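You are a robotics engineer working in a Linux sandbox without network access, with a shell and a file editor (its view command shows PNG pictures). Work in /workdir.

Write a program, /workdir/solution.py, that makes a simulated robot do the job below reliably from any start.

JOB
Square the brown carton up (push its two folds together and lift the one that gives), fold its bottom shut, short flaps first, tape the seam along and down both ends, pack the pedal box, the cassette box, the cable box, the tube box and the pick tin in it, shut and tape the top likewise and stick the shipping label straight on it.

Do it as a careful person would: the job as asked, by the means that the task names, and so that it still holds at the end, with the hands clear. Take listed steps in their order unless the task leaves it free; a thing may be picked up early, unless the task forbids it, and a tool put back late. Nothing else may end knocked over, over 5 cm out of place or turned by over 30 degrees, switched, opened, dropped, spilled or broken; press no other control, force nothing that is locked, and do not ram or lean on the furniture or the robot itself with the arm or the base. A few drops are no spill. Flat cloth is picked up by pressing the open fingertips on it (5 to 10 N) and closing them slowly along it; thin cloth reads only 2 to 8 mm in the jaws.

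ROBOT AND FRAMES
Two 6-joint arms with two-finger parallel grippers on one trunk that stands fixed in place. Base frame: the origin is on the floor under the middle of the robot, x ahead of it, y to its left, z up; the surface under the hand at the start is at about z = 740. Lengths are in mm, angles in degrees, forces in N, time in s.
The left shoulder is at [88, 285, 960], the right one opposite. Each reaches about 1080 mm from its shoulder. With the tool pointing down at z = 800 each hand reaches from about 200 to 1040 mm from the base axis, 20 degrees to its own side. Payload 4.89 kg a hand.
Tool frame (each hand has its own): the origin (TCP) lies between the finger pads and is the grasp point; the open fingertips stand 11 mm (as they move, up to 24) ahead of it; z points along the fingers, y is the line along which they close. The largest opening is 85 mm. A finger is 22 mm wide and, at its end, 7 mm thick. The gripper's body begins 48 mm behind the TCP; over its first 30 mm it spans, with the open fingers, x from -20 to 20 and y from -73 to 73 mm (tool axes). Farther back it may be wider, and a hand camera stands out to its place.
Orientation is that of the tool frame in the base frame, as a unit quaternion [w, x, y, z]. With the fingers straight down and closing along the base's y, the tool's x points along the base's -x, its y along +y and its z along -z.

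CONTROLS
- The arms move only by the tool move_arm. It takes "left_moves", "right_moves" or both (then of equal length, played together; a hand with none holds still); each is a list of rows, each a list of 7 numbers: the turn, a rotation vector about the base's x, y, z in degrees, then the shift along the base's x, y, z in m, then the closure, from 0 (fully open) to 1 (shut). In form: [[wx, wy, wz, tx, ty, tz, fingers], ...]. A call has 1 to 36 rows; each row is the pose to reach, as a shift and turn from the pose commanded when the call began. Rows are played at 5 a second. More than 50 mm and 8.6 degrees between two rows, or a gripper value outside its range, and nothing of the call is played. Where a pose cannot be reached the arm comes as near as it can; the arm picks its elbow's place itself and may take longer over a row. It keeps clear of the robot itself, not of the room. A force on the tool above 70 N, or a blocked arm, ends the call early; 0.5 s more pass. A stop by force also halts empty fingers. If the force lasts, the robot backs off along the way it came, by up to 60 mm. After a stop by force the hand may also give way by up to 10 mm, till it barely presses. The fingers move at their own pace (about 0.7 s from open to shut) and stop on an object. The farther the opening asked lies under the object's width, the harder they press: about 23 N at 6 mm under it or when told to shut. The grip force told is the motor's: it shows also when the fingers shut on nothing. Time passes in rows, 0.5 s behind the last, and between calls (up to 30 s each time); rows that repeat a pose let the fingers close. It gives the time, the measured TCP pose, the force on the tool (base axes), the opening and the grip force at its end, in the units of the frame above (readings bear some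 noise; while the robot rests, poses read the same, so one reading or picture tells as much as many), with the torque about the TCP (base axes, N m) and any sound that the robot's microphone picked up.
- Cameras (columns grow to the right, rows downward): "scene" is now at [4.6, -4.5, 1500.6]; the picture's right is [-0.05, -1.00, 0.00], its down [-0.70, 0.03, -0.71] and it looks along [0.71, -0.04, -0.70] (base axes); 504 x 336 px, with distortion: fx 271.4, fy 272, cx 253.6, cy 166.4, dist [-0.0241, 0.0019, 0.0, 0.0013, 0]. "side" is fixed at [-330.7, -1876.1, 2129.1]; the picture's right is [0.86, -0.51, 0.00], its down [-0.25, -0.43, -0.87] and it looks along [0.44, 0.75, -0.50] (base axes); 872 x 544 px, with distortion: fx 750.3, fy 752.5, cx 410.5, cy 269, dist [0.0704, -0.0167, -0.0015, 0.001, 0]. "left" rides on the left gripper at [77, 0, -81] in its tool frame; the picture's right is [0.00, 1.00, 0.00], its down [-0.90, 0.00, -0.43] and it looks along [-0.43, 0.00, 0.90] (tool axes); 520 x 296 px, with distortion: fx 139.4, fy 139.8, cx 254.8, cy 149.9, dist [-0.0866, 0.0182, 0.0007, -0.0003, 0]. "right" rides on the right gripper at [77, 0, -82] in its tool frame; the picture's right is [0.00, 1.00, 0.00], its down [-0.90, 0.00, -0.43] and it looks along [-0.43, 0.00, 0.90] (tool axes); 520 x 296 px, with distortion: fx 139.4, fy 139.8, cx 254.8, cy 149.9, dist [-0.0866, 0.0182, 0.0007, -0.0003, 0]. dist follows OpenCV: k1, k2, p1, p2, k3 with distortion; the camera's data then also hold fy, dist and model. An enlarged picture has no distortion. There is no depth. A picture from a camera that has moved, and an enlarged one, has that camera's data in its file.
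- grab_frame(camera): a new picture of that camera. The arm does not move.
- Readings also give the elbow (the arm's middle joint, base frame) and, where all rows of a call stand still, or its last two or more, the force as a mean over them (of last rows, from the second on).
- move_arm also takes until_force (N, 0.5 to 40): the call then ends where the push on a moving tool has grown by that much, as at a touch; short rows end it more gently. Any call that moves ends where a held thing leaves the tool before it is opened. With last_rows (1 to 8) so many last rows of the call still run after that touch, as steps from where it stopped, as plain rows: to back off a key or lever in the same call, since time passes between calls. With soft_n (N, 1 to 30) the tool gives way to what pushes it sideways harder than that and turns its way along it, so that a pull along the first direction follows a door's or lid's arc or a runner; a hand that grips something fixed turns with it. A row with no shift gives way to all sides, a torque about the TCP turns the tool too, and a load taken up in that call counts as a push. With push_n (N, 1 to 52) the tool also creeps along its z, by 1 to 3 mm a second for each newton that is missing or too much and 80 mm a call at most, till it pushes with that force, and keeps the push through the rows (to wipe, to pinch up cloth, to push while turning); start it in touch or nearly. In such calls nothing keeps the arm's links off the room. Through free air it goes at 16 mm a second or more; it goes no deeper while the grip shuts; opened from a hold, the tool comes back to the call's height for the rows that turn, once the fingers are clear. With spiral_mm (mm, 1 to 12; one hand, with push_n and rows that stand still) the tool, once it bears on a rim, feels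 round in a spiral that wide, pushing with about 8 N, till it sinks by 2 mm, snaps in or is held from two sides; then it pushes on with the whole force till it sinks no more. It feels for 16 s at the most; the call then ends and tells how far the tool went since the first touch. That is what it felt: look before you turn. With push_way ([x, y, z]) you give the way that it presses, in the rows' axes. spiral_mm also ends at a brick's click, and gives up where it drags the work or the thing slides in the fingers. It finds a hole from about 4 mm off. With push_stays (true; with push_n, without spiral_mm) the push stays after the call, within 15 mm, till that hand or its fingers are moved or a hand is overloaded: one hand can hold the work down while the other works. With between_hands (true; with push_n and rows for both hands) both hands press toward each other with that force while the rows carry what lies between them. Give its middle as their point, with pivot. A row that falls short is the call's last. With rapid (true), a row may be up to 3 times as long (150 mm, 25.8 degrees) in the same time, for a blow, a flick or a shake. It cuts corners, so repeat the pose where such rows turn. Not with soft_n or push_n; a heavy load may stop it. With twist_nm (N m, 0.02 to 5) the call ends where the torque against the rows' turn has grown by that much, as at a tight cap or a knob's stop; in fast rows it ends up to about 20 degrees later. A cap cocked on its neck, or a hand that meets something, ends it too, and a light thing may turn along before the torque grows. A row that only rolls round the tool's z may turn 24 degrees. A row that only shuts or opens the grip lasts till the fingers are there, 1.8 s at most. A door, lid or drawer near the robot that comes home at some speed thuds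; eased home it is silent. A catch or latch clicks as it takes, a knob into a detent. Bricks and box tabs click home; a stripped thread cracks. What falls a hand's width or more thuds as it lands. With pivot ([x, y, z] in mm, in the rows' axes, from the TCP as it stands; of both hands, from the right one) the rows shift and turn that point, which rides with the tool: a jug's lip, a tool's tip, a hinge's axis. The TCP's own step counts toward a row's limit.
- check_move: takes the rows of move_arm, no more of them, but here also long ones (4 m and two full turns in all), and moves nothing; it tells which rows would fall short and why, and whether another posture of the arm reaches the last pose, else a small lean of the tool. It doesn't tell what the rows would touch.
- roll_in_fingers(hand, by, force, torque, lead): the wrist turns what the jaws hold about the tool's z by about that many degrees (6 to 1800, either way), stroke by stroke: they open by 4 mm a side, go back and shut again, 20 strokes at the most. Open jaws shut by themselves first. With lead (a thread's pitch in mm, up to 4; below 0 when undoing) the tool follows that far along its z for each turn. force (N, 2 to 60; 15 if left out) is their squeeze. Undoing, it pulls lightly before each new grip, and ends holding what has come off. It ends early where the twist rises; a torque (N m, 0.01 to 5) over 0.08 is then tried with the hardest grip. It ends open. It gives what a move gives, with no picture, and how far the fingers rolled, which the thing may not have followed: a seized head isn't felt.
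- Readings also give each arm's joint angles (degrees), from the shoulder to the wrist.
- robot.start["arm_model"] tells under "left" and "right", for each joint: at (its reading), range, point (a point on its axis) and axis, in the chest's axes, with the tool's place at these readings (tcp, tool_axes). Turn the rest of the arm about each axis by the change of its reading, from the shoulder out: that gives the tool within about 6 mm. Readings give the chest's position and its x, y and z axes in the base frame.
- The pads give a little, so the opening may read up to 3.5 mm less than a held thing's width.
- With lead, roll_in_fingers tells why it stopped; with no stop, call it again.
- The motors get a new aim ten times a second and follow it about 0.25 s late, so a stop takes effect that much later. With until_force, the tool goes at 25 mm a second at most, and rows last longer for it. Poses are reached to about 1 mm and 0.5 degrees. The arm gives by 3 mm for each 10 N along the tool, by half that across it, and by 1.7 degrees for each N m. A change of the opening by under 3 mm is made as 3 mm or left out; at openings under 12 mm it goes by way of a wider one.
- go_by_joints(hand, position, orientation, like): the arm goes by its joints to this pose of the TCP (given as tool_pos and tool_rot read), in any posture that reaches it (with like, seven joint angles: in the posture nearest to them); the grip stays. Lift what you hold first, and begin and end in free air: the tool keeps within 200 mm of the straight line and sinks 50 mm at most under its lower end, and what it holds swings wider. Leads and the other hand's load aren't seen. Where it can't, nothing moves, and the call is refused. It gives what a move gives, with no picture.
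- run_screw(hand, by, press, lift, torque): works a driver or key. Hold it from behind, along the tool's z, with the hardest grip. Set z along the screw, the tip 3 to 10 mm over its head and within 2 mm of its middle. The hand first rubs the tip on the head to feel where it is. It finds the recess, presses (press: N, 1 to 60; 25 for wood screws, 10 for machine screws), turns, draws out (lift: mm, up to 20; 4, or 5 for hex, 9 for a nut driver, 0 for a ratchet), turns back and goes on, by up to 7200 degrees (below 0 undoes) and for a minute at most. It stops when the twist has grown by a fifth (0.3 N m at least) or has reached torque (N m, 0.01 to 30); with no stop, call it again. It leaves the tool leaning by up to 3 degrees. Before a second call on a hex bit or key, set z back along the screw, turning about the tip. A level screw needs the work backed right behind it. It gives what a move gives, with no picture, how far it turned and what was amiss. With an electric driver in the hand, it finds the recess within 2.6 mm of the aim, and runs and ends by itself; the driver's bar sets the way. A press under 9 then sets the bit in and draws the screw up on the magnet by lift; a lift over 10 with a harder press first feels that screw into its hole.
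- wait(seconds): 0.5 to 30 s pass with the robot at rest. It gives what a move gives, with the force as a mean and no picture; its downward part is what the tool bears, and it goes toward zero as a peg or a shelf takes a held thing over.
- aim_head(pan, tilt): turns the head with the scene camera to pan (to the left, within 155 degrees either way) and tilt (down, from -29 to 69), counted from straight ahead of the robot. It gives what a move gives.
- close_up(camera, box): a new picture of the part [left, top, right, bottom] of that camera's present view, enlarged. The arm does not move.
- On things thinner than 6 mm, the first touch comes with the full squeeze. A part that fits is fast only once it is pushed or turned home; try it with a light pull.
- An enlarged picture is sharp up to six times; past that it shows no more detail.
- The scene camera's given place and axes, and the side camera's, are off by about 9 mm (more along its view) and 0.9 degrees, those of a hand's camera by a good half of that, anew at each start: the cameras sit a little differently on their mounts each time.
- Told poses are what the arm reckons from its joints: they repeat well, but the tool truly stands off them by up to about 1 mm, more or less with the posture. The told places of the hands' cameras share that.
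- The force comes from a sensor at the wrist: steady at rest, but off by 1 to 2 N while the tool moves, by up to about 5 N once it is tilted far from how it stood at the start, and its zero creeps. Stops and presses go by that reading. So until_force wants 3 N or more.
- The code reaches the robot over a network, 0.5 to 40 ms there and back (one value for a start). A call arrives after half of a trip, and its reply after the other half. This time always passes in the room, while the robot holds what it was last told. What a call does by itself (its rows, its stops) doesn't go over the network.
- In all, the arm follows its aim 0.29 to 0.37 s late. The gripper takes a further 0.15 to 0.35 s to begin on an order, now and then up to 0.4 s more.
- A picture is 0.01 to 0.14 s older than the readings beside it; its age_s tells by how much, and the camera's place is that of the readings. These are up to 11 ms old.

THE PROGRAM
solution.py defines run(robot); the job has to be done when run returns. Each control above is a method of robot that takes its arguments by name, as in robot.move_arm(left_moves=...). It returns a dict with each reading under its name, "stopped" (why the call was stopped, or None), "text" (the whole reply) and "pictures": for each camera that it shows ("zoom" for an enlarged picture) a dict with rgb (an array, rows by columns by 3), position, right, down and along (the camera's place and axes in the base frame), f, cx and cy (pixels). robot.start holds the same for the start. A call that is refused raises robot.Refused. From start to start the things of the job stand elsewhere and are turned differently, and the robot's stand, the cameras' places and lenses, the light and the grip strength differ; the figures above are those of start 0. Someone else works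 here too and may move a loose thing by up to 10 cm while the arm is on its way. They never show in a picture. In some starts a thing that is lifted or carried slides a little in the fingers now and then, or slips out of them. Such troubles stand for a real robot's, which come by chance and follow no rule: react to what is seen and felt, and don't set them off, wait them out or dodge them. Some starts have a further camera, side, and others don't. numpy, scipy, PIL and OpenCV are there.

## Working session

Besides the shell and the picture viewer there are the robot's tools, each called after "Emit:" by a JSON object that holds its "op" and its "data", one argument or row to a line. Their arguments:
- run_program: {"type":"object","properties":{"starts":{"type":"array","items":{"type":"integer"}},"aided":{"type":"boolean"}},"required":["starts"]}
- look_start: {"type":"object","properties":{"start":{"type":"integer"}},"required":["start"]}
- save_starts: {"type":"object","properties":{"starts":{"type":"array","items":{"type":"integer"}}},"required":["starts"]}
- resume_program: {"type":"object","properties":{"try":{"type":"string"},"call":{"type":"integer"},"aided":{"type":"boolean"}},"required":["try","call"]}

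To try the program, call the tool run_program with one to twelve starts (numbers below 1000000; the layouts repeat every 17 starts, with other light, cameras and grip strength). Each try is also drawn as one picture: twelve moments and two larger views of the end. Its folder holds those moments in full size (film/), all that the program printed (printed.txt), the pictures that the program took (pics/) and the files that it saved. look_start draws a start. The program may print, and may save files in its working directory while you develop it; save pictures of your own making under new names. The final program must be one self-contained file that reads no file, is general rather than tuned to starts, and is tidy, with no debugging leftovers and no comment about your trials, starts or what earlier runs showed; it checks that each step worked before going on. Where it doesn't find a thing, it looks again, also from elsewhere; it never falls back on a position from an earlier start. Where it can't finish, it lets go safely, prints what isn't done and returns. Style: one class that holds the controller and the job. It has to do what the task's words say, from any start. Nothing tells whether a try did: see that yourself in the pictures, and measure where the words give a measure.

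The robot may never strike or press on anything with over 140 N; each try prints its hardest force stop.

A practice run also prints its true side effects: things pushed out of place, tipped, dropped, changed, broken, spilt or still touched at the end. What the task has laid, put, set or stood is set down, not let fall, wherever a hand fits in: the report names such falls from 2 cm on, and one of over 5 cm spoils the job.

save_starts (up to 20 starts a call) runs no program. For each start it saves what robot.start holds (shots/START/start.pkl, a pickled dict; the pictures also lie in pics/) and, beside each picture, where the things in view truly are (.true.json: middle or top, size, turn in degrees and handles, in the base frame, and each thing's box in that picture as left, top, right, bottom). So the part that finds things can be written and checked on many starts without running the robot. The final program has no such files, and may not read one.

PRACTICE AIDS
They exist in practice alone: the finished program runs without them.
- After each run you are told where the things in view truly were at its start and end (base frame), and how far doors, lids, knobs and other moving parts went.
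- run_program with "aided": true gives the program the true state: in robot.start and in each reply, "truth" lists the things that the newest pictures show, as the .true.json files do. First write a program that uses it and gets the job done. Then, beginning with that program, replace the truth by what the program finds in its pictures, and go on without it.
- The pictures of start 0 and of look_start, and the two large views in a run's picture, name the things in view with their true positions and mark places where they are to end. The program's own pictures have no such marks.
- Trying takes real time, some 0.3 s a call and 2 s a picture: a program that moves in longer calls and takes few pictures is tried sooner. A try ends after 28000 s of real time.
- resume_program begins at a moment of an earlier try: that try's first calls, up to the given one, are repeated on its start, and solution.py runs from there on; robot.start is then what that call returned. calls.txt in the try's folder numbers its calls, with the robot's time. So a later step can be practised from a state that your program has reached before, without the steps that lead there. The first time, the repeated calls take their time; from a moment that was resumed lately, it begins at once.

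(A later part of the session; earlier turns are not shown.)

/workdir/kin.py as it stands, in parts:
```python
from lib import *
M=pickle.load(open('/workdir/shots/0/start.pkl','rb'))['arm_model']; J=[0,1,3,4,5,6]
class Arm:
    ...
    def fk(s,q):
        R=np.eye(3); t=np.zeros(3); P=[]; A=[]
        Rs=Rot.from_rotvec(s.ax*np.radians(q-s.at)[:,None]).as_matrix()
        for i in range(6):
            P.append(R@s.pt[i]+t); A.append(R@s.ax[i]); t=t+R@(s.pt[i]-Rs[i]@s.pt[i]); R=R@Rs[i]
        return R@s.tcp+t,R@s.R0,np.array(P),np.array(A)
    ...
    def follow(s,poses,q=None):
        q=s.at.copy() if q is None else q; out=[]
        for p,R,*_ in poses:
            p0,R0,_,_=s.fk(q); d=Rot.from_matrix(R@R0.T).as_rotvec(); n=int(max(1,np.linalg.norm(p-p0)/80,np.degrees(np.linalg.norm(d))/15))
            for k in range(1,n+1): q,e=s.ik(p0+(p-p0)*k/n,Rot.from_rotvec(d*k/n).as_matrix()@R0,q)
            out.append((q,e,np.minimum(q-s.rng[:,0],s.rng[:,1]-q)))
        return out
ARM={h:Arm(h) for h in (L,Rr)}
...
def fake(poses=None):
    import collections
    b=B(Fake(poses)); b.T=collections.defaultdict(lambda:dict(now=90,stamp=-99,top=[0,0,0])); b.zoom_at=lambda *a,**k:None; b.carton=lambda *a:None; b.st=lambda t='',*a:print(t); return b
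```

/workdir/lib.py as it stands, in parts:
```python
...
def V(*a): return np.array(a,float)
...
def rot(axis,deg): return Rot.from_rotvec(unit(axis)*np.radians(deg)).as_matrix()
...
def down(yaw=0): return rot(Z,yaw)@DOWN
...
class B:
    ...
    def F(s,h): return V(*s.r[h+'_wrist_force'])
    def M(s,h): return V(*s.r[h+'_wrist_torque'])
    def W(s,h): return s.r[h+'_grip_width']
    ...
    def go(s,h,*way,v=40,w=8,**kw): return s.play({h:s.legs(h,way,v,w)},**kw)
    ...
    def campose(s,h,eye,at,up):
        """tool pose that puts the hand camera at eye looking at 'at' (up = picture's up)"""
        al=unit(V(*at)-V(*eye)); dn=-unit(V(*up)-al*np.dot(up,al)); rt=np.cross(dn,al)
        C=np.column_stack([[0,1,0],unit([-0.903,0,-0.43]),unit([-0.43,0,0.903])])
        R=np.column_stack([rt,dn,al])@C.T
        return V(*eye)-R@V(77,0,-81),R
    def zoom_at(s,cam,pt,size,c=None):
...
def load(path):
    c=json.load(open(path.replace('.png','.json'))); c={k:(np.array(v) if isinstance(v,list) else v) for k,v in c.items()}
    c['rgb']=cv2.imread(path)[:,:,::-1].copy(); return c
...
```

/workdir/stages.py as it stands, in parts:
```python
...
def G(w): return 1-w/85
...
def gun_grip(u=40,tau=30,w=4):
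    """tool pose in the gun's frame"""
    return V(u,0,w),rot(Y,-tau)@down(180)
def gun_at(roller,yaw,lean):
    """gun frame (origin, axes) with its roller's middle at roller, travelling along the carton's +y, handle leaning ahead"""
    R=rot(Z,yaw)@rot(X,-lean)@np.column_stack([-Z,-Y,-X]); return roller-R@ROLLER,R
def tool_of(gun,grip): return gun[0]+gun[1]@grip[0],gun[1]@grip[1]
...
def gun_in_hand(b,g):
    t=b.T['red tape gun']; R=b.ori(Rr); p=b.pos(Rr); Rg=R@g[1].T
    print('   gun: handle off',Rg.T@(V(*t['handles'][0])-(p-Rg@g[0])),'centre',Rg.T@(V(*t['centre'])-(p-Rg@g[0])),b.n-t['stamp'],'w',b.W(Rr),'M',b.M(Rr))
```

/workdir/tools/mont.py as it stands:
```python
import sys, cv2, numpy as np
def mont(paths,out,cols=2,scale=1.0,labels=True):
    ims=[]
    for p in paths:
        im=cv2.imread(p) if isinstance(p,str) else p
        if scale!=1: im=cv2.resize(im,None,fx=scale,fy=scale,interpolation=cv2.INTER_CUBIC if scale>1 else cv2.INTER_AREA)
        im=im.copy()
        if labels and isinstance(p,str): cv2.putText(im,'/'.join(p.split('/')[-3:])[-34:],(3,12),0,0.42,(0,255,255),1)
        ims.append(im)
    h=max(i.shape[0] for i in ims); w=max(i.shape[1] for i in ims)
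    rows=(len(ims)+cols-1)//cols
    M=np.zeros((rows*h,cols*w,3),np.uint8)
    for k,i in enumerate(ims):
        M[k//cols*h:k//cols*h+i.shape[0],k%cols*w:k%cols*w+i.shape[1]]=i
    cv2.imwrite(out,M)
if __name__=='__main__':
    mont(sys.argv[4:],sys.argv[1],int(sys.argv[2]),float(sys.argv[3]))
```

Emit:
{"op": "resume_program", "data": {
  "try": "021_start0",
  "call": 28,
  "aided": true
}}

```text
start 0: the program ran to its end; ended at 90 s after 5 calls; force stops 0; side effects: wj carton back bottom is still touched; wj carton front bottom is still touched; wj gun is still touched; picture: runs/024_start0/film.png
truly, at the start (base frame, mm): pedal box middle [830.0, 388.0, 764.0], turned -84.0 degrees; brown carton inside top [718.0, 59.0, 818.0], turned -93.0 degrees; cassette box middle [740.0, 383.0, 780.0], turned -89.0 degrees; cable box middle [645.0, 387.0, 759.0], turned -83.0 degrees; tube box middle [807.0, 275.0, 762.0], turned 1.0 degrees; pick tin middle [667.0, 273.0, 755.0], turned 7.0 degrees; shipping label middle [735.0, -451.0, 815.0], turned -74.0 degrees; brown carton right bottom flap middle [670.0, -124.0, 744.0], turned to -0.0 degrees (shut 90.0, open 0.0); brown carton back bottom flap middle [667.0, -89.0, 751.0], turned to 0.0 degrees (shut 90.0, open 0.0); red tape gun middle [756.0, -267.0, 769.0], turned -5.0 degrees; brown carton back wall middle [756.0, -93.0, 751.0], turned to 178.0 degrees (shut 90.0, open 0.0); white order tray middle [738.0, 343.0, 746.0], turned -87.0 degrees; brown carton back top flap middle [845.0, -97.0, 751.0], turned to 0.0 degrees (shut 90.0, open 0.0); brown carton front bottom flap middle [674.0, 61.0, 742.0], turned to 0.0 degrees (shut 90.0, open 0.0); label feeder middle [738.0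, -451.0, 777.0], turned -74.0 degrees; brown carton left bottom flap middle [680.0, 96.0, 748.0], turned to 0.0 degrees (shut 90.0, open 0.0)
truly, at the end (base frame, mm): brown carton middle [628.0, 1.0, 866.0], turned -90.0 degrees; pedal box middle [830.0, 388.0, 764.0], turned -84.0 degrees; brown carton inside top [705.0, 0.0, 911.0], turned -90.0 degrees; cassette box middle [740.0, 383.0, 780.0], turned -89.0 degrees; cable box middle [645.0, 387.0, 759.0], turned -83.0 degrees; tube box middle [807.0, 275.0, 762.0], turned 1.0 degrees; pick tin middle [667.0, 273.0, 755.0], turned 7.0 degrees; shipping label middle [735.0, -451.0, 815.0], turned -74.0 degrees; brown carton front bottom flap middle [667.0, 1.0, 919.0], turned to 87.5 degrees (shut 90.0, open 0.0); brown carton left bottom flap middle [705.0, 73.0, 913.0], turned to 89.6 degrees (shut 90.0, open 0.0); brown carton back bottom flap middle [744.0, -2.0, 919.0], turned to 87.8 degrees (shut 90.0, open 0.0); red tape gun middle [707.0, -241.0, 980.0], turned 88.0 degrees; brown carton right bottom flap middle [705.0, -74.0, 913.0], turned to 89.6 degrees (shut 90.0, open 0.0); brown carton left wall middle [706.0, 111.0, 866.0], turned to 89.2 degrees (shut 90.0, open 0.0); brown carton back wall middle [782.0, -2.0, 866.0], turned to 90.8 degrees (shut 90.0, open 0.0); brown carton right wall middle [704.0, -113.0, 866.0], turned to 89.2 degrees (shut 90.0, open 0.0)
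truly, parts that move: brown carton right bottom flap turns from 90 (shut) to 0 (open) degrees: -0 at the start, -0 to 89.6 on the way, 89.6 at the end; brown carton back bottom flap turns from 90 (shut) to 0 (open) degrees: 0 at the start, 0 to 87.8 on the way, 87.8 at the end; brown carton back wall turns from 90 (shut) to 0 (open) degrees: 178 at the start, 90.8 to 178 on the way, 90.8 at the end; brown carton back top flap turns from 90 (shut) to 0 (open) degrees: 0 at the start, 0 to 0 on the way, 0 at the end; brown carton front bottom flap turns from 90 (shut) to 0 (open) degrees: 0 at the start, 0 to 87.5 on the way, 87.5 at the end; brown carton left bottom flap turns from 90 (shut) to 0 (open) degrees: 0 at the start, 0 to 89.6 on the way, 89.6 at the end; brown carton left wall turns from 90 (shut) to 0 (open) degrees: 89.2 at the start, 89.2 to 89.2 on the way, 89.2 at the end; brown carton right wall turns from 90 (shut) to 0 (open) degrees: 89.2 at the start, 89.2 to 89.2 on the way, 89.2 at the end
[2] t=80.8/11 gripped | l p[699.1  28.4 946.5] F[-0.5 -1.7  7.4] w36.5 | r p[ 705.5 -282.2  771.7] F[-0.5  1.3 -1. ] w22.1
[3] t=82.4/15 lifted | l p[699.2  28.4 946.4] F[ 0.  -2.2  6.6] w36.5 | r p[ 705.7 -282.1  840.7] F[-1.3  1.7 -4.9] w22.1
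{'name': 'red tape gun', 'centre': [756.0, -271.0, 838.0], 'size': [307.0, 125.0, 58.0], 'yaw': -7.0, 'tilt': 0, 'foot_top_z': [808.0, 868.0], 'handles': [[661.0, -277.0, 838.0]], 'stamp': 3}
   gun: handle off [-0.  -0.2 -0.5] centre [93.6 17.  -1. ] 1 w 22.1 M [-0.2  0.1 -0.2]
[4] t=89.5/31 ready | l p[699.2  28.5 946.3] F[-0.1 -1.7  7.1] w36.5 | r p[ 703.6 -240.2 1031.5] F[-0.8  0.4 -4.1] w22.1
   gun: handle off [ 0.6  0.8 -0.6] centre [93.2 18.2 -1.2] 1 w 22.1 M [-0.  -0.1 -0.1]
```

```bash
cd /workdir; cat > tools/last.sh <<'E'
#!/bin/bash
# usage: last.sh count cols scale [glob]  -> montage of the last pictures of the last run
R=$(ls -d /workdir/runs/* | sort -V | tail -1); cd /workdir
python3 tools/mont.py tmp/m.png ${2:-3} ${3:-1} $(ls $R/pics/*${4:-zoom}.png | sort -V | tail -${1:-3}); echo $R; tail -1 $R/calls.txt; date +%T
E
tools/last.sh 1 1
```

```text
/workdir/runs/024_start0
33 89.5 s close_up
03:47:05
```

View /workdir/tmp/m.png

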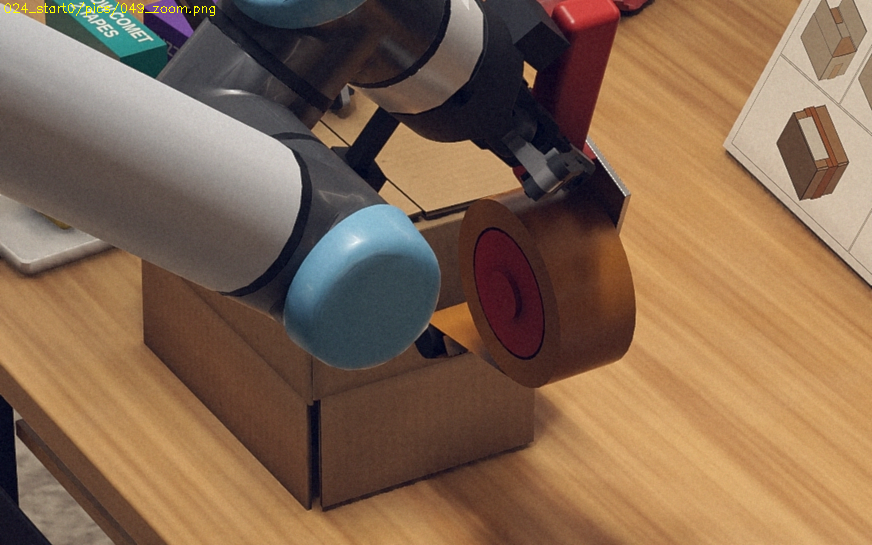

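```bash
cd /workdir; cat > solution.py <<'E'
import sys; sys.path.insert(0,'/workdir')
from stages import *
def run(robot,b=None):
    if b is None: b=B(robot)
    b.cams=pickle.load(open('/workdir/shots/0/start.pkl','rb'))['pictures']
    b.g[Rr]=G(8); b.g[L]=G(36); g=gun_grip(45,48,2); c=V(705,0,0)
    def P(y,z,l): return tool_of(gun_at(c+Y*y+Z*z,0,l),g)
    b.p[Rr],b.R[Rr]=P(-145,866,-20)
    b.go(L,(b.p[L]-Z*5,)); F0=b.F(Rr); M0=b.M(Rr)
    def rep(t): print(t,'F',b.F(Rr)-F0,'M',b.M(Rr)-M0,'w',b.W(Rr),'L',b.F(L),b.T['inside']['top'],b.T['front bottom flap']['now'],[k for k in b.T if 'tape' in k and k!='red tape gun'])
    for y in (-130,-126,-122,-119):
        b.go(Rr,P(y,866,-20),v=8); rep(y)
        if (b.F(Rr)-F0)[1]<-3: break
    for z in (876,890,905,918):
        b.go(Rr,P(y,z,-20),v=6); rep(z)
    print(b.r['text'])
    b.zoom_at('side',V(705,-115,900),260)
    b.go(Rr,P(y+2,925,-20),P(-114,931,-18),P(-105,931,-15),v=4); rep('edge')
    for y,l in ((-80,-10),(-50,-5),(-25,0)):
        b.go(Rr,P(y,931,l),v=6); rep(y)
    b.zoom_at('side',V(705,-115,900),260); gun_in_hand(b,g)
    b.zoom_at(L,V(705,-40,925),260)
E
```

```text
(no output)
```

Emit:
{"op": "resume_program", "data": {
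  "try": "024_start0",
  "call": 32,
  "aided": true
}}

```text
start 0: the program ran to its end; ended at 108 s after 16 calls; force stops 0; side effects: wj carton back bottom is still touched; wj carton front bottom is still touched; wj gun is still touched; picture: runs/025_start0/film.png
truly, at the start (base frame, mm): pedal box middle [830.0, 388.0, 764.0], turned -84.0 degrees; brown carton inside top [718.0, 59.0, 818.0], turned -93.0 degrees; cassette box middle [740.0, 383.0, 780.0], turned -89.0 degrees; cable box middle [645.0, 387.0, 759.0], turned -83.0 degrees; tube box middle [807.0, 275.0, 762.0], turned 1.0 degrees; pick tin middle [667.0, 273.0, 755.0], turned 7.0 degrees; shipping label middle [735.0, -451.0, 815.0], turned -74.0 degrees; brown carton right bottom flap middle [670.0, -124.0, 744.0], turned to -0.0 degrees (shut 90.0, open 0.0); brown carton back bottom flap middle [667.0, -89.0, 751.0], turned to 0.0 degrees (shut 90.0, open 0.0); red tape gun middle [756.0, -267.0, 769.0], turned -5.0 degrees; brown carton back wall middle [756.0, -93.0, 751.0], turned to 178.0 degrees (shut 90.0, open 0.0); white order tray middle [738.0, 343.0, 746.0], turned -87.0 degrees; brown carton back top flap middle [845.0, -97.0, 751.0], turned to 0.0 degrees (shut 90.0, open 0.0); brown carton front bottom flap middle [674.0, 61.0, 742.0], turned to 0.0 degrees (shut 90.0, open 0.0); label feeder middle [738.0, -451.0, 777.0], turned -74.0 degrees; brown carton left bottom flap middle [680.0, 96.0, 748.0], turned to 0.0 degrees (shut 90.0, open 0.0)
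truly, at the end (base frame, mm): brown carton middle [629.0, 1.0, 866.0], turned -90.0 degrees; pedal box middle [830.0, 388.0, 764.0], turned -84.0 degrees; brown carton inside top [705.0, 0.0, 911.0], turned -90.0 degrees; cassette box middle [740.0, 383.0, 780.0], turned -89.0 degrees; cable box middle [645.0, 387.0, 759.0], turned -83.0 degrees; tube box middle [807.0, 275.0, 762.0], turned 1.0 degrees; pick tin middle [667.0, 273.0, 755.0], turned 7.0 degrees; shipping label middle [735.0, -451.0, 815.0], turned -74.0 degrees; brown carton front bottom flap middle [667.0, 1.0, 917.0], turned to 90.1 degrees (shut 90.0, open 0.0); brown carton left bottom flap middle [705.0, 73.0, 913.0], turned to 89.8 degrees (shut 90.0, open 0.0); brown carton back bottom flap middle [744.0, -2.0, 917.0], turned to 90.1 degrees (shut 90.0, open 0.0); red tape gun middle [706.0, -76.0, 1072.0], turned 110.0 degrees; brown carton right bottom flap middle [705.0, -74.0, 913.0], turned to 89.8 degrees (shut 90.0, open 0.0); brown carton left wall middle [706.0, 111.0, 866.0], turned to 89.2 degrees (shut 90.0, open 0.0); brown carton back wall middle [782.0, -2.0, 866.0], turned to 90.8 degrees (shut 90.0, open 0.0); brown carton right wall middle [705.0, -113.0, 866.0], turned to 89.2 degrees (shut 90.0, open 0.0)
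truly, parts that move: brown carton right bottom flap turns from 90 (shut) to 0 (open) degrees: -0 at the start, -0 to 89.8 on the way, 89.8 at the end; brown carton back bottom flap turns from 90 (shut) to 0 (open) degrees: 0 at the start, 0 to 90.1 on the way, 90.1 at the end; brown carton back wall turns from 90 (shut) to 0 (open) degrees: 178 at the start, 90.8 to 178 on the way, 90.8 at the end; brown carton back top flap turns from 90 (shut) to 0 (open) degrees: 0 at the start, 0 to 0 on the way, 0 at the end; brown carton front bottom flap turns from 90 (shut) to 0 (open) degrees: 0 at the start, 0 to 90.1 on the way, 90.1 at the end; brown carton left bottom flap turns from 90 (shut) to 0 (open) degrees: 0 at the start, 0 to 89.8 on the way, 89.8 at the end; brown carton left wall turns from 90 (shut) to 0 (open) degrees: 89.2 at the start, 89.2 to 89.2 on the way, 89.2 at the end; brown carton right wall turns from 90 (shut) to 0 (open) degrees: 89.2 at the start, 89.2 to 89.2 on the way, 89.2 at the end
-130 F [-0.5 -0.1  0.1] M [ 0.  -0.1 -0.1] w 22.1 L [ 0.1 -0.4 11.3] [705.0, 0.0, 911.0] 90.0 []
-126 F [-0.3  0.1 -0.3] M [-0.  -0.1 -0. ] w 22.1 L [-0.1 -0.4 11.6] [705.0, 0.0, 911.0] 90.0 []
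-122 F [-0.1 -2.6  0.3] M [-0.5  0.  -0.1] w 22.1 L [ 0.1  0.  11.2] [705.0, 0.0, 911.0] 90.0 []
-119 F [-0.5 -4.7  0.4] M [-0.8 -0.1 -0.1] w 22.1 L [-0.3 -0.1 11.5] [705.0, 0.0, 911.0] 90.0 []
876 F [-0.2 -4.1 -0.8] M [-0.8 -0.  -0.1] w 22.1 L [-0.2  0.3 11.6] [705.0, 0.0, 911.0] 90.0 []
890 F [-0.4 -4.1 -0.8] M [-0.9 -0.  -0.1] w 22.1 L [-0.1  0.  11.4] [705.0, 0.0, 911.0] 90.0 []
905 F [-0.4 -4.  -0.8] M [-0.9 -0.1 -0.1] w 22.1 L [ 0.   0.3 11.6] [705.0, 0.0, 911.0] 90.0 []
918 F [-0.5 -3.9 -0.9] M [-0.9 -0.1 -0.2] w 22.1 L [ 0.1  0.3 11.6] [705.0, 0.0, 911.0] 90.0 []
t: 98.8
left_tool_pos: [699.0, 28.3, 943.9]
left_tool_rot: [0.151, 0.698, 0.684, -0.152]
left_wrist_force: [0.1, 0.3, 11.6]
left_wrist_torque: [0.19, 0.27, -0.02]
left_grip_width: 36.8
left_grip_force: 1.0
left_joint angles: [13.4, 33.4, 0.0, 81.0, 120.1, 65.9, -76.5]
left_elbow: [285.9, 359.1, 1315.1]
right_tool_pos: [703.5, -215.7, 1082.9]
right_tool_rot: [0.351, 0.058, 0.923, 0.147]
right_wrist_force: [-0.7, -3.9, -5.4]
right_wrist_torque: [-0.82, -0.08, -0.16]
right_grip_width: 22.1
right_grip_force: 22.5
right_joint angles: [1.7, 9.8, 0.0, 109.5, 162.8, 77.9, 13.9]
right_elbow: [131.8, -411.0, 1378.9]
right joints allow a turn about the tool's z of: [160.0, -190.0]
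chest position: [-0.1, -0.3, 960.0]
chest axes: [[1.0, 0.0, 0.0002], [0.0, 1.0, 0.0001], [-0.0002, -0.0001, 1.0]]
head pan, tilt: [-2.8, 44.6]
heard: rip
edge F [-0.3 -0.7  4.9] M [ 0.3 -0.  -0. ] w 22.1 L [ 0.1 -0.4 11.2] [705.0, 0.0, 911.0] 90.0 []
-80 F [-0.2 -0.2  5.4] M [ 0.2 -0.1 -0.1] w 22.1 L [ 0.1  0.  11. ] [705.0, 0.0, 911.0] 90.0 []
-50 F [-0.7 -0.4  5.3] M [ 0.2 -0.1 -0.1] w 22.1 L [-0.1 -0.3 11.2] [705.0, 0.0, 911.0] 90.0 []
-25 F [-0.7 -0.4  6. ] M [ 0.1 -0.1 -0. ] w 22.1 L [ 0.1  0.  10.9] [705.0, 0.0, 911.0] 90.1 []
   gun: handle off [-0.2  0.7 -0.9] centre [93.7 18.1 -1.5] 1 w 22.1 M [ 0.1 -0.1 -0. ]
```

```bash
cd /workdir; tools/last.sh 3 3 0.7; head -12 $(ls -d runs/* | tail -1)/printed.txt | cut -c1-250
```

```text
/workdir/runs/025_start0
48 108.1 s close_up
03:49:11
-130 F [-0.5 -0.1  0.1] M [ 0.  -0.1 -0.1] w 22.1 L [ 0.1 -0.4 11.3] [705.0, 0.0, 911.0] 90.0 []
-126 F [-0.3  0.1 -0.3] M [-0.  -0.1 -0. ] w 22.1 L [-0.1 -0.4 11.6] [705.0, 0.0, 911.0] 90.0 []
-122 F [-0.1 -2.6  0.3] M [-0.5  0.  -0.1] w 22.1 L [ 0.1  0.  11.2] [705.0, 0.0, 911.0] 90.0 []
-119 F [-0.5 -4.7  0.4] M [-0.8 -0.1 -0.1] w 22.1 L [-0.3 -0.1 11.5] [705.0, 0.0, 911.0] 90.0 []
876 F [-0.2 -4.1 -0.8] M [-0.8 -0.  -0.1] w 22.1 L [-0.2  0.3 11.6] [705.0, 0.0, 911.0] 90.0 []
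890 F [-0.4 -4.1 -0.8] M [-0.9 -0.  -0.1] w 22.1 L [-0.1  0.  11.4] [705.0, 0.0, 911.0] 90.0 []
905 F [-0.4 -4.  -0.8] M [-0.9 -0.1 -0.1] w 22.1 L [ 0.   0.3 11.6] [705.0, 0.0, 911.0] 90.0 []
918 F [-0.5 -3.9 -0.9] M [-0.9 -0.1 -0.2] w 22.1 L [ 0.1  0.3 11.6] [705.0, 0.0, 911.0] 90.0 []
t: 98.8
left_tool_pos: [699.0, 28.3, 943.9]
left_tool_rot: [0.151, 0.698, 0.684, -0.152]
left_wrist_force: [0.1, 0.3, 11.6]
```

View /workdir/tmp/m.png

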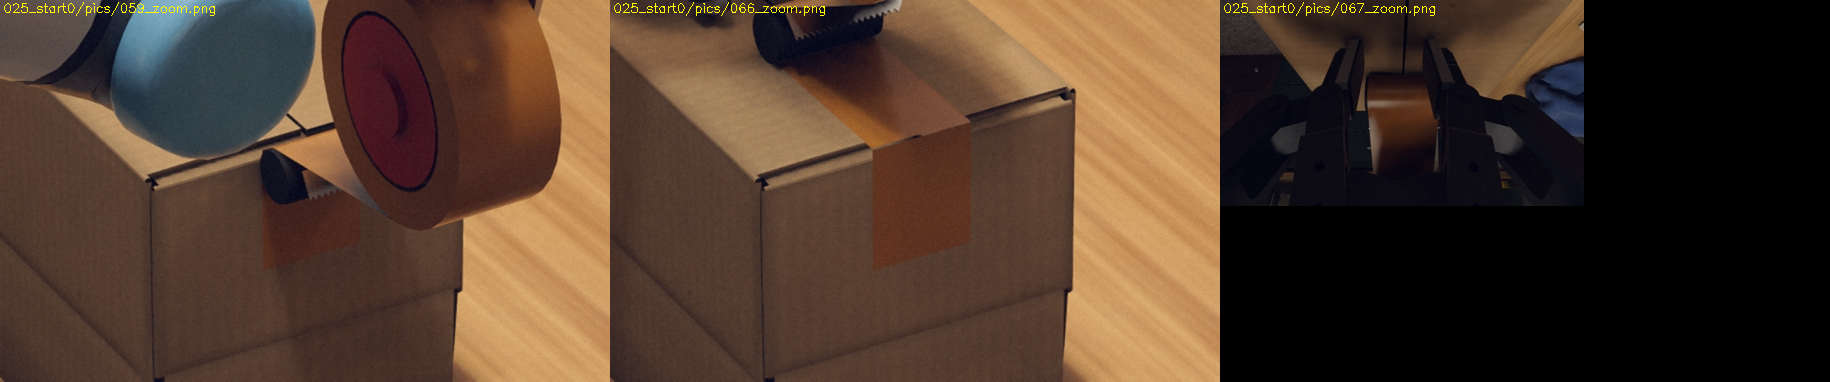

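```bash
cd /workdir
cat > solution.py <<'E'
import sys; sys.path.insert(0,'/workdir')
from stages import *
def run(robot,b=None):
    if b is None: b=B(robot)
    b.cams=pickle.load(open('/workdir/shots/0/start.pkl','rb'))['pictures']
    b.g[Rr]=G(8); b.g[L]=G(36); g=gun_grip(45,48,2); c=V(705,0,0)
    def P(y,z,l): return tool_of(gun_at(c+Y*y+Z*z,0,l),g)
    b.p[Rr],b.R[Rr]=P(-25,931,0); F0=V(-0.2,0,-4.5)
    def rep(t): print(t,'F',b.F(Rr)-F0,b.T['inside']['top'],b.T['front bottom flap']['now'],b.T['back bottom flap']['now'],[l for l in b.r['text'].split('\n') if 'heard' in l])
    b.go(L,(b.p[L]+V(0,40,40),),b.campose(L,V(800,480,1000),V(705,114,900),Z)); rep('left off')
    for y,l in ((40,10),(108,25)):
        b.go(Rr,P(y,931,l),v=12); rep(y)
    b.go(Rr,P(116,931,28),P(124,928,30),P(127,920,32),v=4); rep('edge')
    b.zoom_at(L,V(705,114,900),300)
    for z,l in ((910,33),(895,34),(880,35),(865,36)):
        b.go(Rr,P(127,z,l),v=5); rep(z)
    b.zoom_at(L,V(705,114,900),300)
    b.go(Rr,P(140,865,20),v=5,w=3); rep('tilt')
    b.go(Rr,P(160,865,0),v=5,w=3); rep('tilt')
    b.zoom_at(L,V(705,114,900),300)
if __name__=='__main__':
    from kin import *
    g=gun_grip(45,48,2)
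    b=fake({Rr:[tool_of(gun_at(V(705,-25,931),0,0),g)],L:[(V(699,28,946),down(-90))]}); gun_in_hand=lambda *a:0; run(None,b)
E
python3 solution.py | grep FAKE
```

```text
   FAKE call 1 | l j3 margin 1 err 49 low 913 at [776. 389. 939.]
```

Emit:
{"op": "resume_program", "data": {
  "try": "025_start0",
  "call": 46,
  "aided": true
}}

```text
start 0: the program ran to its end; ended at 112 s after 1 calls; force stops 0; side effects: wj gun is still touched; picture: runs/026_start0/film.png
truly, at the start (base frame, mm): pedal box middle [830.0, 388.0, 764.0], turned -84.0 degrees; brown carton inside top [718.0, 59.0, 818.0], turned -93.0 degrees; cassette box middle [740.0, 383.0, 780.0], turned -89.0 degrees; cable box middle [645.0, 387.0, 759.0], turned -83.0 degrees; tube box middle [807.0, 275.0, 762.0], turned 1.0 degrees; pick tin middle [667.0, 273.0, 755.0], turned 7.0 degrees; shipping label middle [735.0, -451.0, 815.0], turned -74.0 degrees; brown carton right bottom flap middle [670.0, -124.0, 744.0], turned to -0.0 degrees (shut 90.0, open 0.0); brown carton back bottom flap middle [667.0, -89.0, 751.0], turned to 0.0 degrees (shut 90.0, open 0.0); red tape gun middle [756.0, -267.0, 769.0], turned -5.0 degrees; brown carton back wall middle [756.0, -93.0, 751.0], turned to 178.0 degrees (shut 90.0, open 0.0); white order tray middle [738.0, 343.0, 746.0], turned -87.0 degrees; brown carton back top flap middle [845.0, -97.0, 751.0], turned to 0.0 degrees (shut 90.0, open 0.0); brown carton front bottom flap middle [674.0, 61.0, 742.0], turned to 0.0 degrees (shut 90.0, open 0.0); label feeder middle [738.0, -451.0, 777.0], turned -74.0 degrees; brown carton left bottom flap middle [680.0, 96.0, 748.0], turned to 0.0 degrees (shut 90.0, open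 0.0)
truly, at the end (base frame, mm): brown carton middle [628.0, 1.0, 866.0], turned -90.0 degrees; pedal box middle [830.0, 388.0, 764.0], turned -84.0 degrees; brown carton inside top [705.0, 0.0, 911.0], turned -90.0 degrees; cassette box middle [740.0, 383.0, 780.0], turned -89.0 degrees; cable box middle [645.0, 387.0, 759.0], turned -83.0 degrees; tube box middle [807.0, 275.0, 762.0], turned 1.0 degrees; pick tin middle [667.0, 273.0, 755.0], turned 7.0 degrees; shipping label middle [735.0, -451.0, 815.0], turned -74.0 degrees; red tape gun middle [706.0, -76.0, 1072.0], turned 106.0 degrees; brown carton left wall middle [706.0, 111.0, 866.0], turned to 89.1 degrees (shut 90.0, open 0.0); brown carton left bottom flap middle [705.0, 73.0, 913.0], turned to 89.7 degrees (shut 90.0, open 0.0); brown carton right bottom flap middle [705.0, -74.0, 913.0], turned to 89.7 degrees (shut 90.0, open 0.0); brown carton back bottom flap middle [743.0, -2.0, 917.0], turned to 90.0 degrees (shut 90.0, open 0.0); brown carton front bottom flap middle [666.0, 1.0, 917.0], turned to 90.0 degrees (shut 90.0, open 0.0); brown carton left top flap middle [706.0, 111.0, 781.0], turned to 0.0 degrees (shut 90.0, open 0.0); white order tray middle [738.0, 343.0, 746.0], turned -87.0 degrees
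truly, parts that move: brown carton right bottom flap turns from 90 (shut) to 0 (open) degrees: -0 at the start, -0 to 89.8 on the way, 89.7 at the end; brown carton back bottom flap turns from 90 (shut) to 0 (open) degrees: 0 at the start, 0 to 90.1 on the way, 90 at the end; brown carton back wall turns from 90 (shut) to 0 (open) degrees: 178 at the start, 90.8 to 178 on the way, 90.8 at the end; brown carton back top flap turns from 90 (shut) to 0 (open) degrees: 0 at the start, 0 to 0 on the way, 0 at the end; brown carton front bottom flap turns from 90 (shut) to 0 (open) degrees: 0 at the start, 0 to 90.1 on the way, 90 at the end; brown carton left bottom flap turns from 90 (shut) to 0 (open) degrees: 0 at the start, 0 to 89.8 on the way, 89.7 at the end; brown carton left wall turns from 90 (shut) to 0 (open) degrees: 89.2 at the start, 89.1 to 89.2 on the way, 89.1 at the end; brown carton right wall turns from 90 (shut) to 0 (open) degrees: 89.2 at the start, 89.2 to 89.2 on the way, 89.2 at the end
  !! None ['left hand out of reach, approached as far as the arm can: row 15 (row 15: joint 3 at its end (1 is at the shoulder); short by 16.0 mm and 8.0 degrees)']
```

```bash
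cd /workdir; tools/last.sh 3 3 1
```

```text
/workdir/runs/026_start0
47 112.0 s move_arm
03:51:27ls: cannot access '/workdir/runs/026_start0/pics/*zoom.png': No such file or directory
Traceback (most recent call last):
  File "/workdir/tools/mont.py", line 17, in <module>
    mont(sys.argv[4:],sys.argv[1],int(sys.argv[2]),float(sys.argv[3]))
    ~~~~^^^^^^^^^^^^^^^^^^^^^^^^^^^^^^^^^^^^^^^^^^^^^^^^^^^^^^^^^^^^^^
  File "/workdir/tools/mont.py", line 10, in mont
    h=max(i.shape[0] for i in ims); w=max(i.shape[1] for i in ims)
ValueError: max() iterable argument is empty
```

View /workdir/tmp/m.png

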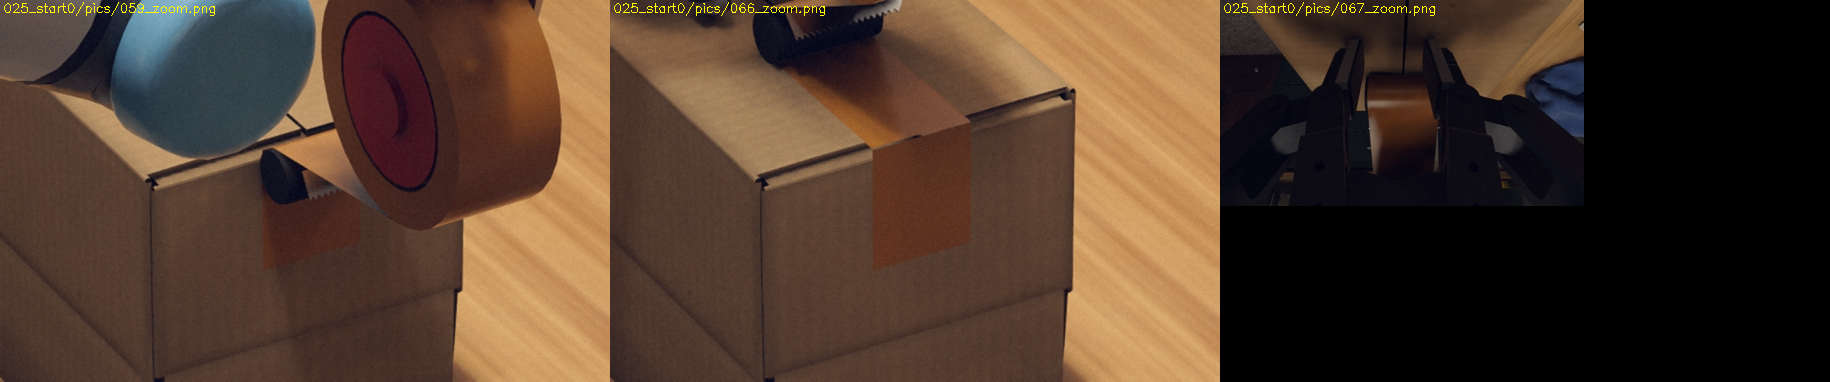

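```bash
cd /workdir; sed -i 's/V(800,480,1000),V(705,114,900),Z)/V(760,470,1060),V(740,114,800),Z)/' solution.py; python3 solution.py | grep FAKE; echo checked
```

```text
checked
```

Emit:
{"op": "resume_program", "data": {
  "try": "025_start0",
  "call": 46,
  "aided": true
}}

```text
start 0: the program ran to its end; ended at 133 s after 13 calls; force stops 0; side effects: wj gun is still touched; picture: runs/027_start0/film.png
truly, at the start (base frame, mm): pedal box middle [830.0, 388.0, 764.0], turned -84.0 degrees; brown carton inside top [718.0, 59.0, 818.0], turned -93.0 degrees; cassette box middle [740.0, 383.0, 780.0], turned -89.0 degrees; cable box middle [645.0, 387.0, 759.0], turned -83.0 degrees; tube box middle [807.0, 275.0, 762.0], turned 1.0 degrees; pick tin middle [667.0, 273.0, 755.0], turned 7.0 degrees; shipping label middle [735.0, -451.0, 815.0], turned -74.0 degrees; brown carton right bottom flap middle [670.0, -124.0, 744.0], turned to -0.0 degrees (shut 90.0, open 0.0); brown carton back bottom flap middle [667.0, -89.0, 751.0], turned to 0.0 degrees (shut 90.0, open 0.0); red tape gun middle [756.0, -267.0, 769.0], turned -5.0 degrees; brown carton back wall middle [756.0, -93.0, 751.0], turned to 178.0 degrees (shut 90.0, open 0.0); white order tray middle [738.0, 343.0, 746.0], turned -87.0 degrees; brown carton back top flap middle [845.0, -97.0, 751.0], turned to 0.0 degrees (shut 90.0, open 0.0); brown carton front bottom flap middle [674.0, 61.0, 742.0], turned to 0.0 degrees (shut 90.0, open 0.0); label feeder middle [738.0, -451.0, 777.0], turned -74.0 degrees; brown carton left bottom flap middle [680.0, 96.0, 748.0], turned to 0.0 degrees (shut 90.0, open 0.0)
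truly, at the end (base frame, mm): brown carton middle [611.0, -71.0, 866.0], turned -94.0 degrees; pedal box middle [830.0, 388.0, 764.0], turned -84.0 degrees; brown carton inside top [687.0, -77.0, 911.0], turned -94.0 degrees; cassette box middle [740.0, 383.0, 780.0], turned -89.0 degrees; cable box middle [645.0, 387.0, 759.0], turned -83.0 degrees; tube box middle [807.0, 275.0, 762.0], turned 1.0 degrees; pick tin middle [667.0, 273.0, 755.0], turned 7.0 degrees; shipping label middle [735.0, -451.0, 815.0], turned -74.0 degrees; red tape gun middle [707.0, 109.0, 1013.0], turned 180.0 degrees; brown carton left bottom flap middle [692.0, -4.0, 913.0], turned to 89.7 degrees (shut 90.0, open 0.0); brown carton left wall middle [695.0, 34.0, 866.0], turned to 89.1 degrees (shut 90.0, open 0.0); white order tray middle [738.0, 343.0, 746.0], turned -87.0 degrees; brown carton front bottom flap middle [649.0, -74.0, 917.0], turned to 90.0 degrees (shut 90.0, open 0.0); brown carton back bottom flap middle [726.0, -81.0, 917.0], turned to 90.0 degrees (shut 90.0, open 0.0); brown carton left top flap middle [695.0, 34.0, 782.0], turned to 0.0 degrees (shut 90.0, open 0.0); brown carton back wall middle [764.0, -84.0, 866.0], turned to 90.9 degrees (shut 90.0, open 0.0)
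truly, parts that move: brown carton right bottom flap turns from 90 (shut) to 0 (open) degrees: -0 at the start, -0 to 89.8 on the way, 89.7 at the end; brown carton back bottom flap turns from 90 (shut) to 0 (open) degrees: 0 at the start, 0 to 90.1 on the way, 90 at the end; brown carton back wall turns from 90 (shut) to 0 (open) degrees: 178 at the start, 90.8 to 178 on the way, 90.9 at the end; brown carton back top flap turns from 90 (shut) to 0 (open) degrees: 0 at the start, 0 to 0 on the way, 0 at the end; brown carton front bottom flap turns from 90 (shut) to 0 (open) degrees: 0 at the start, 0 to 90.1 on the way, 90 at the end; brown carton left bottom flap turns from 90 (shut) to 0 (open) degrees: 0 at the start, 0 to 89.8 on the way, 89.7 at the end; brown carton left wall turns from 90 (shut) to 0 (open) degrees: 89.2 at the start, 89.1 to 89.2 on the way, 89.1 at the end; brown carton right wall turns from 90 (shut) to 0 (open) degrees: 89.2 at the start, 89.1 to 89.2 on the way, 89.1 at the end
left off F [-0.7  0.2  6. ] [705.0, 0.0, 911.0] 90.0 90.0 []
40 F [-0.9  0.2  6.7] [704.0, 0.0, 911.0] 90.0 90.0 ['heard: rip, rip']
108 F [-0.8  0.5  6.2] [704.0, 1.0, 911.0] 90.0 90.0 ['heard: rip, rip']
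edge F [-0.9  1.5  0.1] [703.0, 0.0, 911.0] 90.0 90.0 []
910 F [-1.1  1.5 -0.1] [703.0, 0.0, 911.0] 90.0 90.0 []
895 F [-1.2  1.4  0.4] [703.0, 0.0, 911.0] 90.0 90.0 []
880 F [ 1.2  7.4 17.8] [701.0, -4.0, 911.0] 90.0 90.0 ['heard: snap, rip, snap']
865 F [-0.5 12.3 32.6] [699.0, -7.0, 911.0] 90.0 90.0 ['heard: rip, snap']
tilt F [-1.3  7.2 32.5] [701.0, -7.0, 911.0] 90.0 90.0 []
tilt F [-1.   1.1  0.1] [687.0, -77.0, 911.0] 90.0 90.0 []
```

```bash
cd /workdir; tools/last.sh 3 3 1
```

```text
/workdir/runs/027_start0
59 132.9 s close_up
03:53:05
```

View /workdir/tmp/m.png

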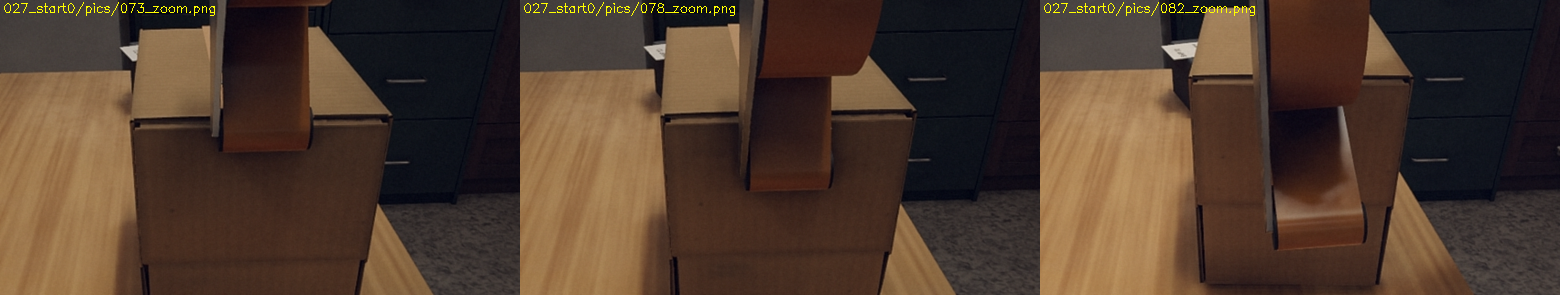

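```bash
cd /workdir
cat >> kin.py <<'E'
def caps(h,q):
    p,R,P,A=ARM[h].fk(q); e2=P[2]+A[2]*np.dot(P[3]-P[2],A[2])
    z=R[:,2]
    return [(P[1],P[2],58),(P[2],e2,58),(e2,P[3],45),(P[3],P[4],48),(P[4],P[5],48),(P[5],p-z*80,42),(p-z*55+R[:,1]*50,p-z*55-R[:,1]*50,22),(p-z*40,p+z*15,14),(p+R@V(77,0,-81),p+R@V(40,0,-110),20)]
def segd(a,b,c,d):
    t=np.linspace(0,1,9)[:,None]; P=a+(b-a)*t; u=d-c; s=np.clip((P-c)@u/(u@u+1e-9),0,1)
    return np.linalg.norm(P-(c+s[:,None]*u),axis=1).min()
def gap(A,Bc): return min((segd(a,b,c,d)-r-s,i,j) for i,(a,b,r) in enumerate(A) for j,(c,d,s) in enumerate(Bc))
E
python3 - <<'E'
from stages import *; from kin import *
import itertools
g=gun_grip(45,48,2)
for cx,cy,yaw in ((715,-15,15),(715,-15,22),(715,-15,30),(660,-15,22)):
    c=V(cx,cy,0); Rz=rot(Z,yaw); res=[]
    Rs=[]
    for top in (921,850):
        q=V(26,21,85,143,107,21); C=[]
        for y,dz,l in ((-20,12,0),(60,12,30),(120,10,55),(126,-30,60),(126,-70,60),(126,-70,36)):
            G_=gun_at(c+Rz@V(0,y,top+dz),yaw,l); o=ARM[Rr].follow([tool_of(G_,g)],q)[-1]; q=o[0]
            if o[1]>1 or q[2]<10: print('reach',top,y,dz,l)
            gp=lambda *a:G_[0]+G_[1]@V(*a)
            gunc=[(gp(u,v,0),gp(u,v,0.1),0) for u,v in ()]+[(gp(-62,0,0),gp(62,0,0),18),(gp(233,-33,0),gp(128,29,0),30),(gp(128,5,0),gp(128,53,0),32),(gp(104,29,0),gp(152,29,0),32)]
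            C.append(caps(Rr,q)+gunc)
        Rs.append((top,C))
    for ey,out,left,ty in itertools.product((-60,0,60),(0,15,30,45),(-20,0,20,40),(0,-90,-170)):
        R=Rz@rot(Y,out)@rot(X,-left)@down(ty); worst=(999,)
        for top,C in Rs:
            p=c+Rz@V(60,ey,top)-R@V(0,0,24); o=ARM[L].follow([(V(650,200,1000),down(-45)),(p,R)])[-1]
            if o[1]>1 or o[2].min()<8 or abs(o[0][4])<15: worst=(-999,); break
            A=caps(L,o[0]); worst=min(worst,*[gap(A,x)+(k,) for k,x in enumerate(C)])
        res.append((round(worst[0]),worst[1:],ey,out,left,ty))
    res.sort(reverse=True); print(cx,cy,yaw); [print('   ',r) for r in res[:5]]
E
```

```text
715 -15 15
    (22, (2, 9, 2), 60, 45, 40, -170)
    (15, (8, 12, 2), 60, 45, 40, 0)
    (15, (6, 11, 5), 60, 45, 40, -90)
    (6, (3, 9, 5), 60, 30, 40, -170)
    (3, (2, 4, 2), 60, 30, 20, -90)
715 -15 22
    (22, (6, 11, 5), 60, 45, 40, -170)
    (20, (7, 10, 1), 60, 30, 20, -170)
    (16, (2, 9, 2), 60, 45, 20, 0)
    (16, (2, 9, 2), 60, 45, 20, -90)
    (16, (2, 9, 2), 60, 45, 20, -170)
715 -15 30
    (26, (7, 10, 0), 0, 45, 40, -170)
    (24, (2, 9, 2), 0, 30, 20, -170)
    (22, (7, 10, 1), 60, 45, 20, 0)
    (22, (7, 10, 1), 60, 45, 20, -90)
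    (22, (7, 10, 1), 60, 45, 20, -170)
660 -15 22
    (23, (2, 9, 2), 0, 30, 20, -170)
    (22, (7, 10, 1), 60, 45, 20, 0)
    (22, (7, 10, 1), 60, 45, 20, -90)
    (22, (7, 10, 1), 60, 45, 20, -170)
    (22, (6, 11, 5), 60, 45, 40, -170)
```

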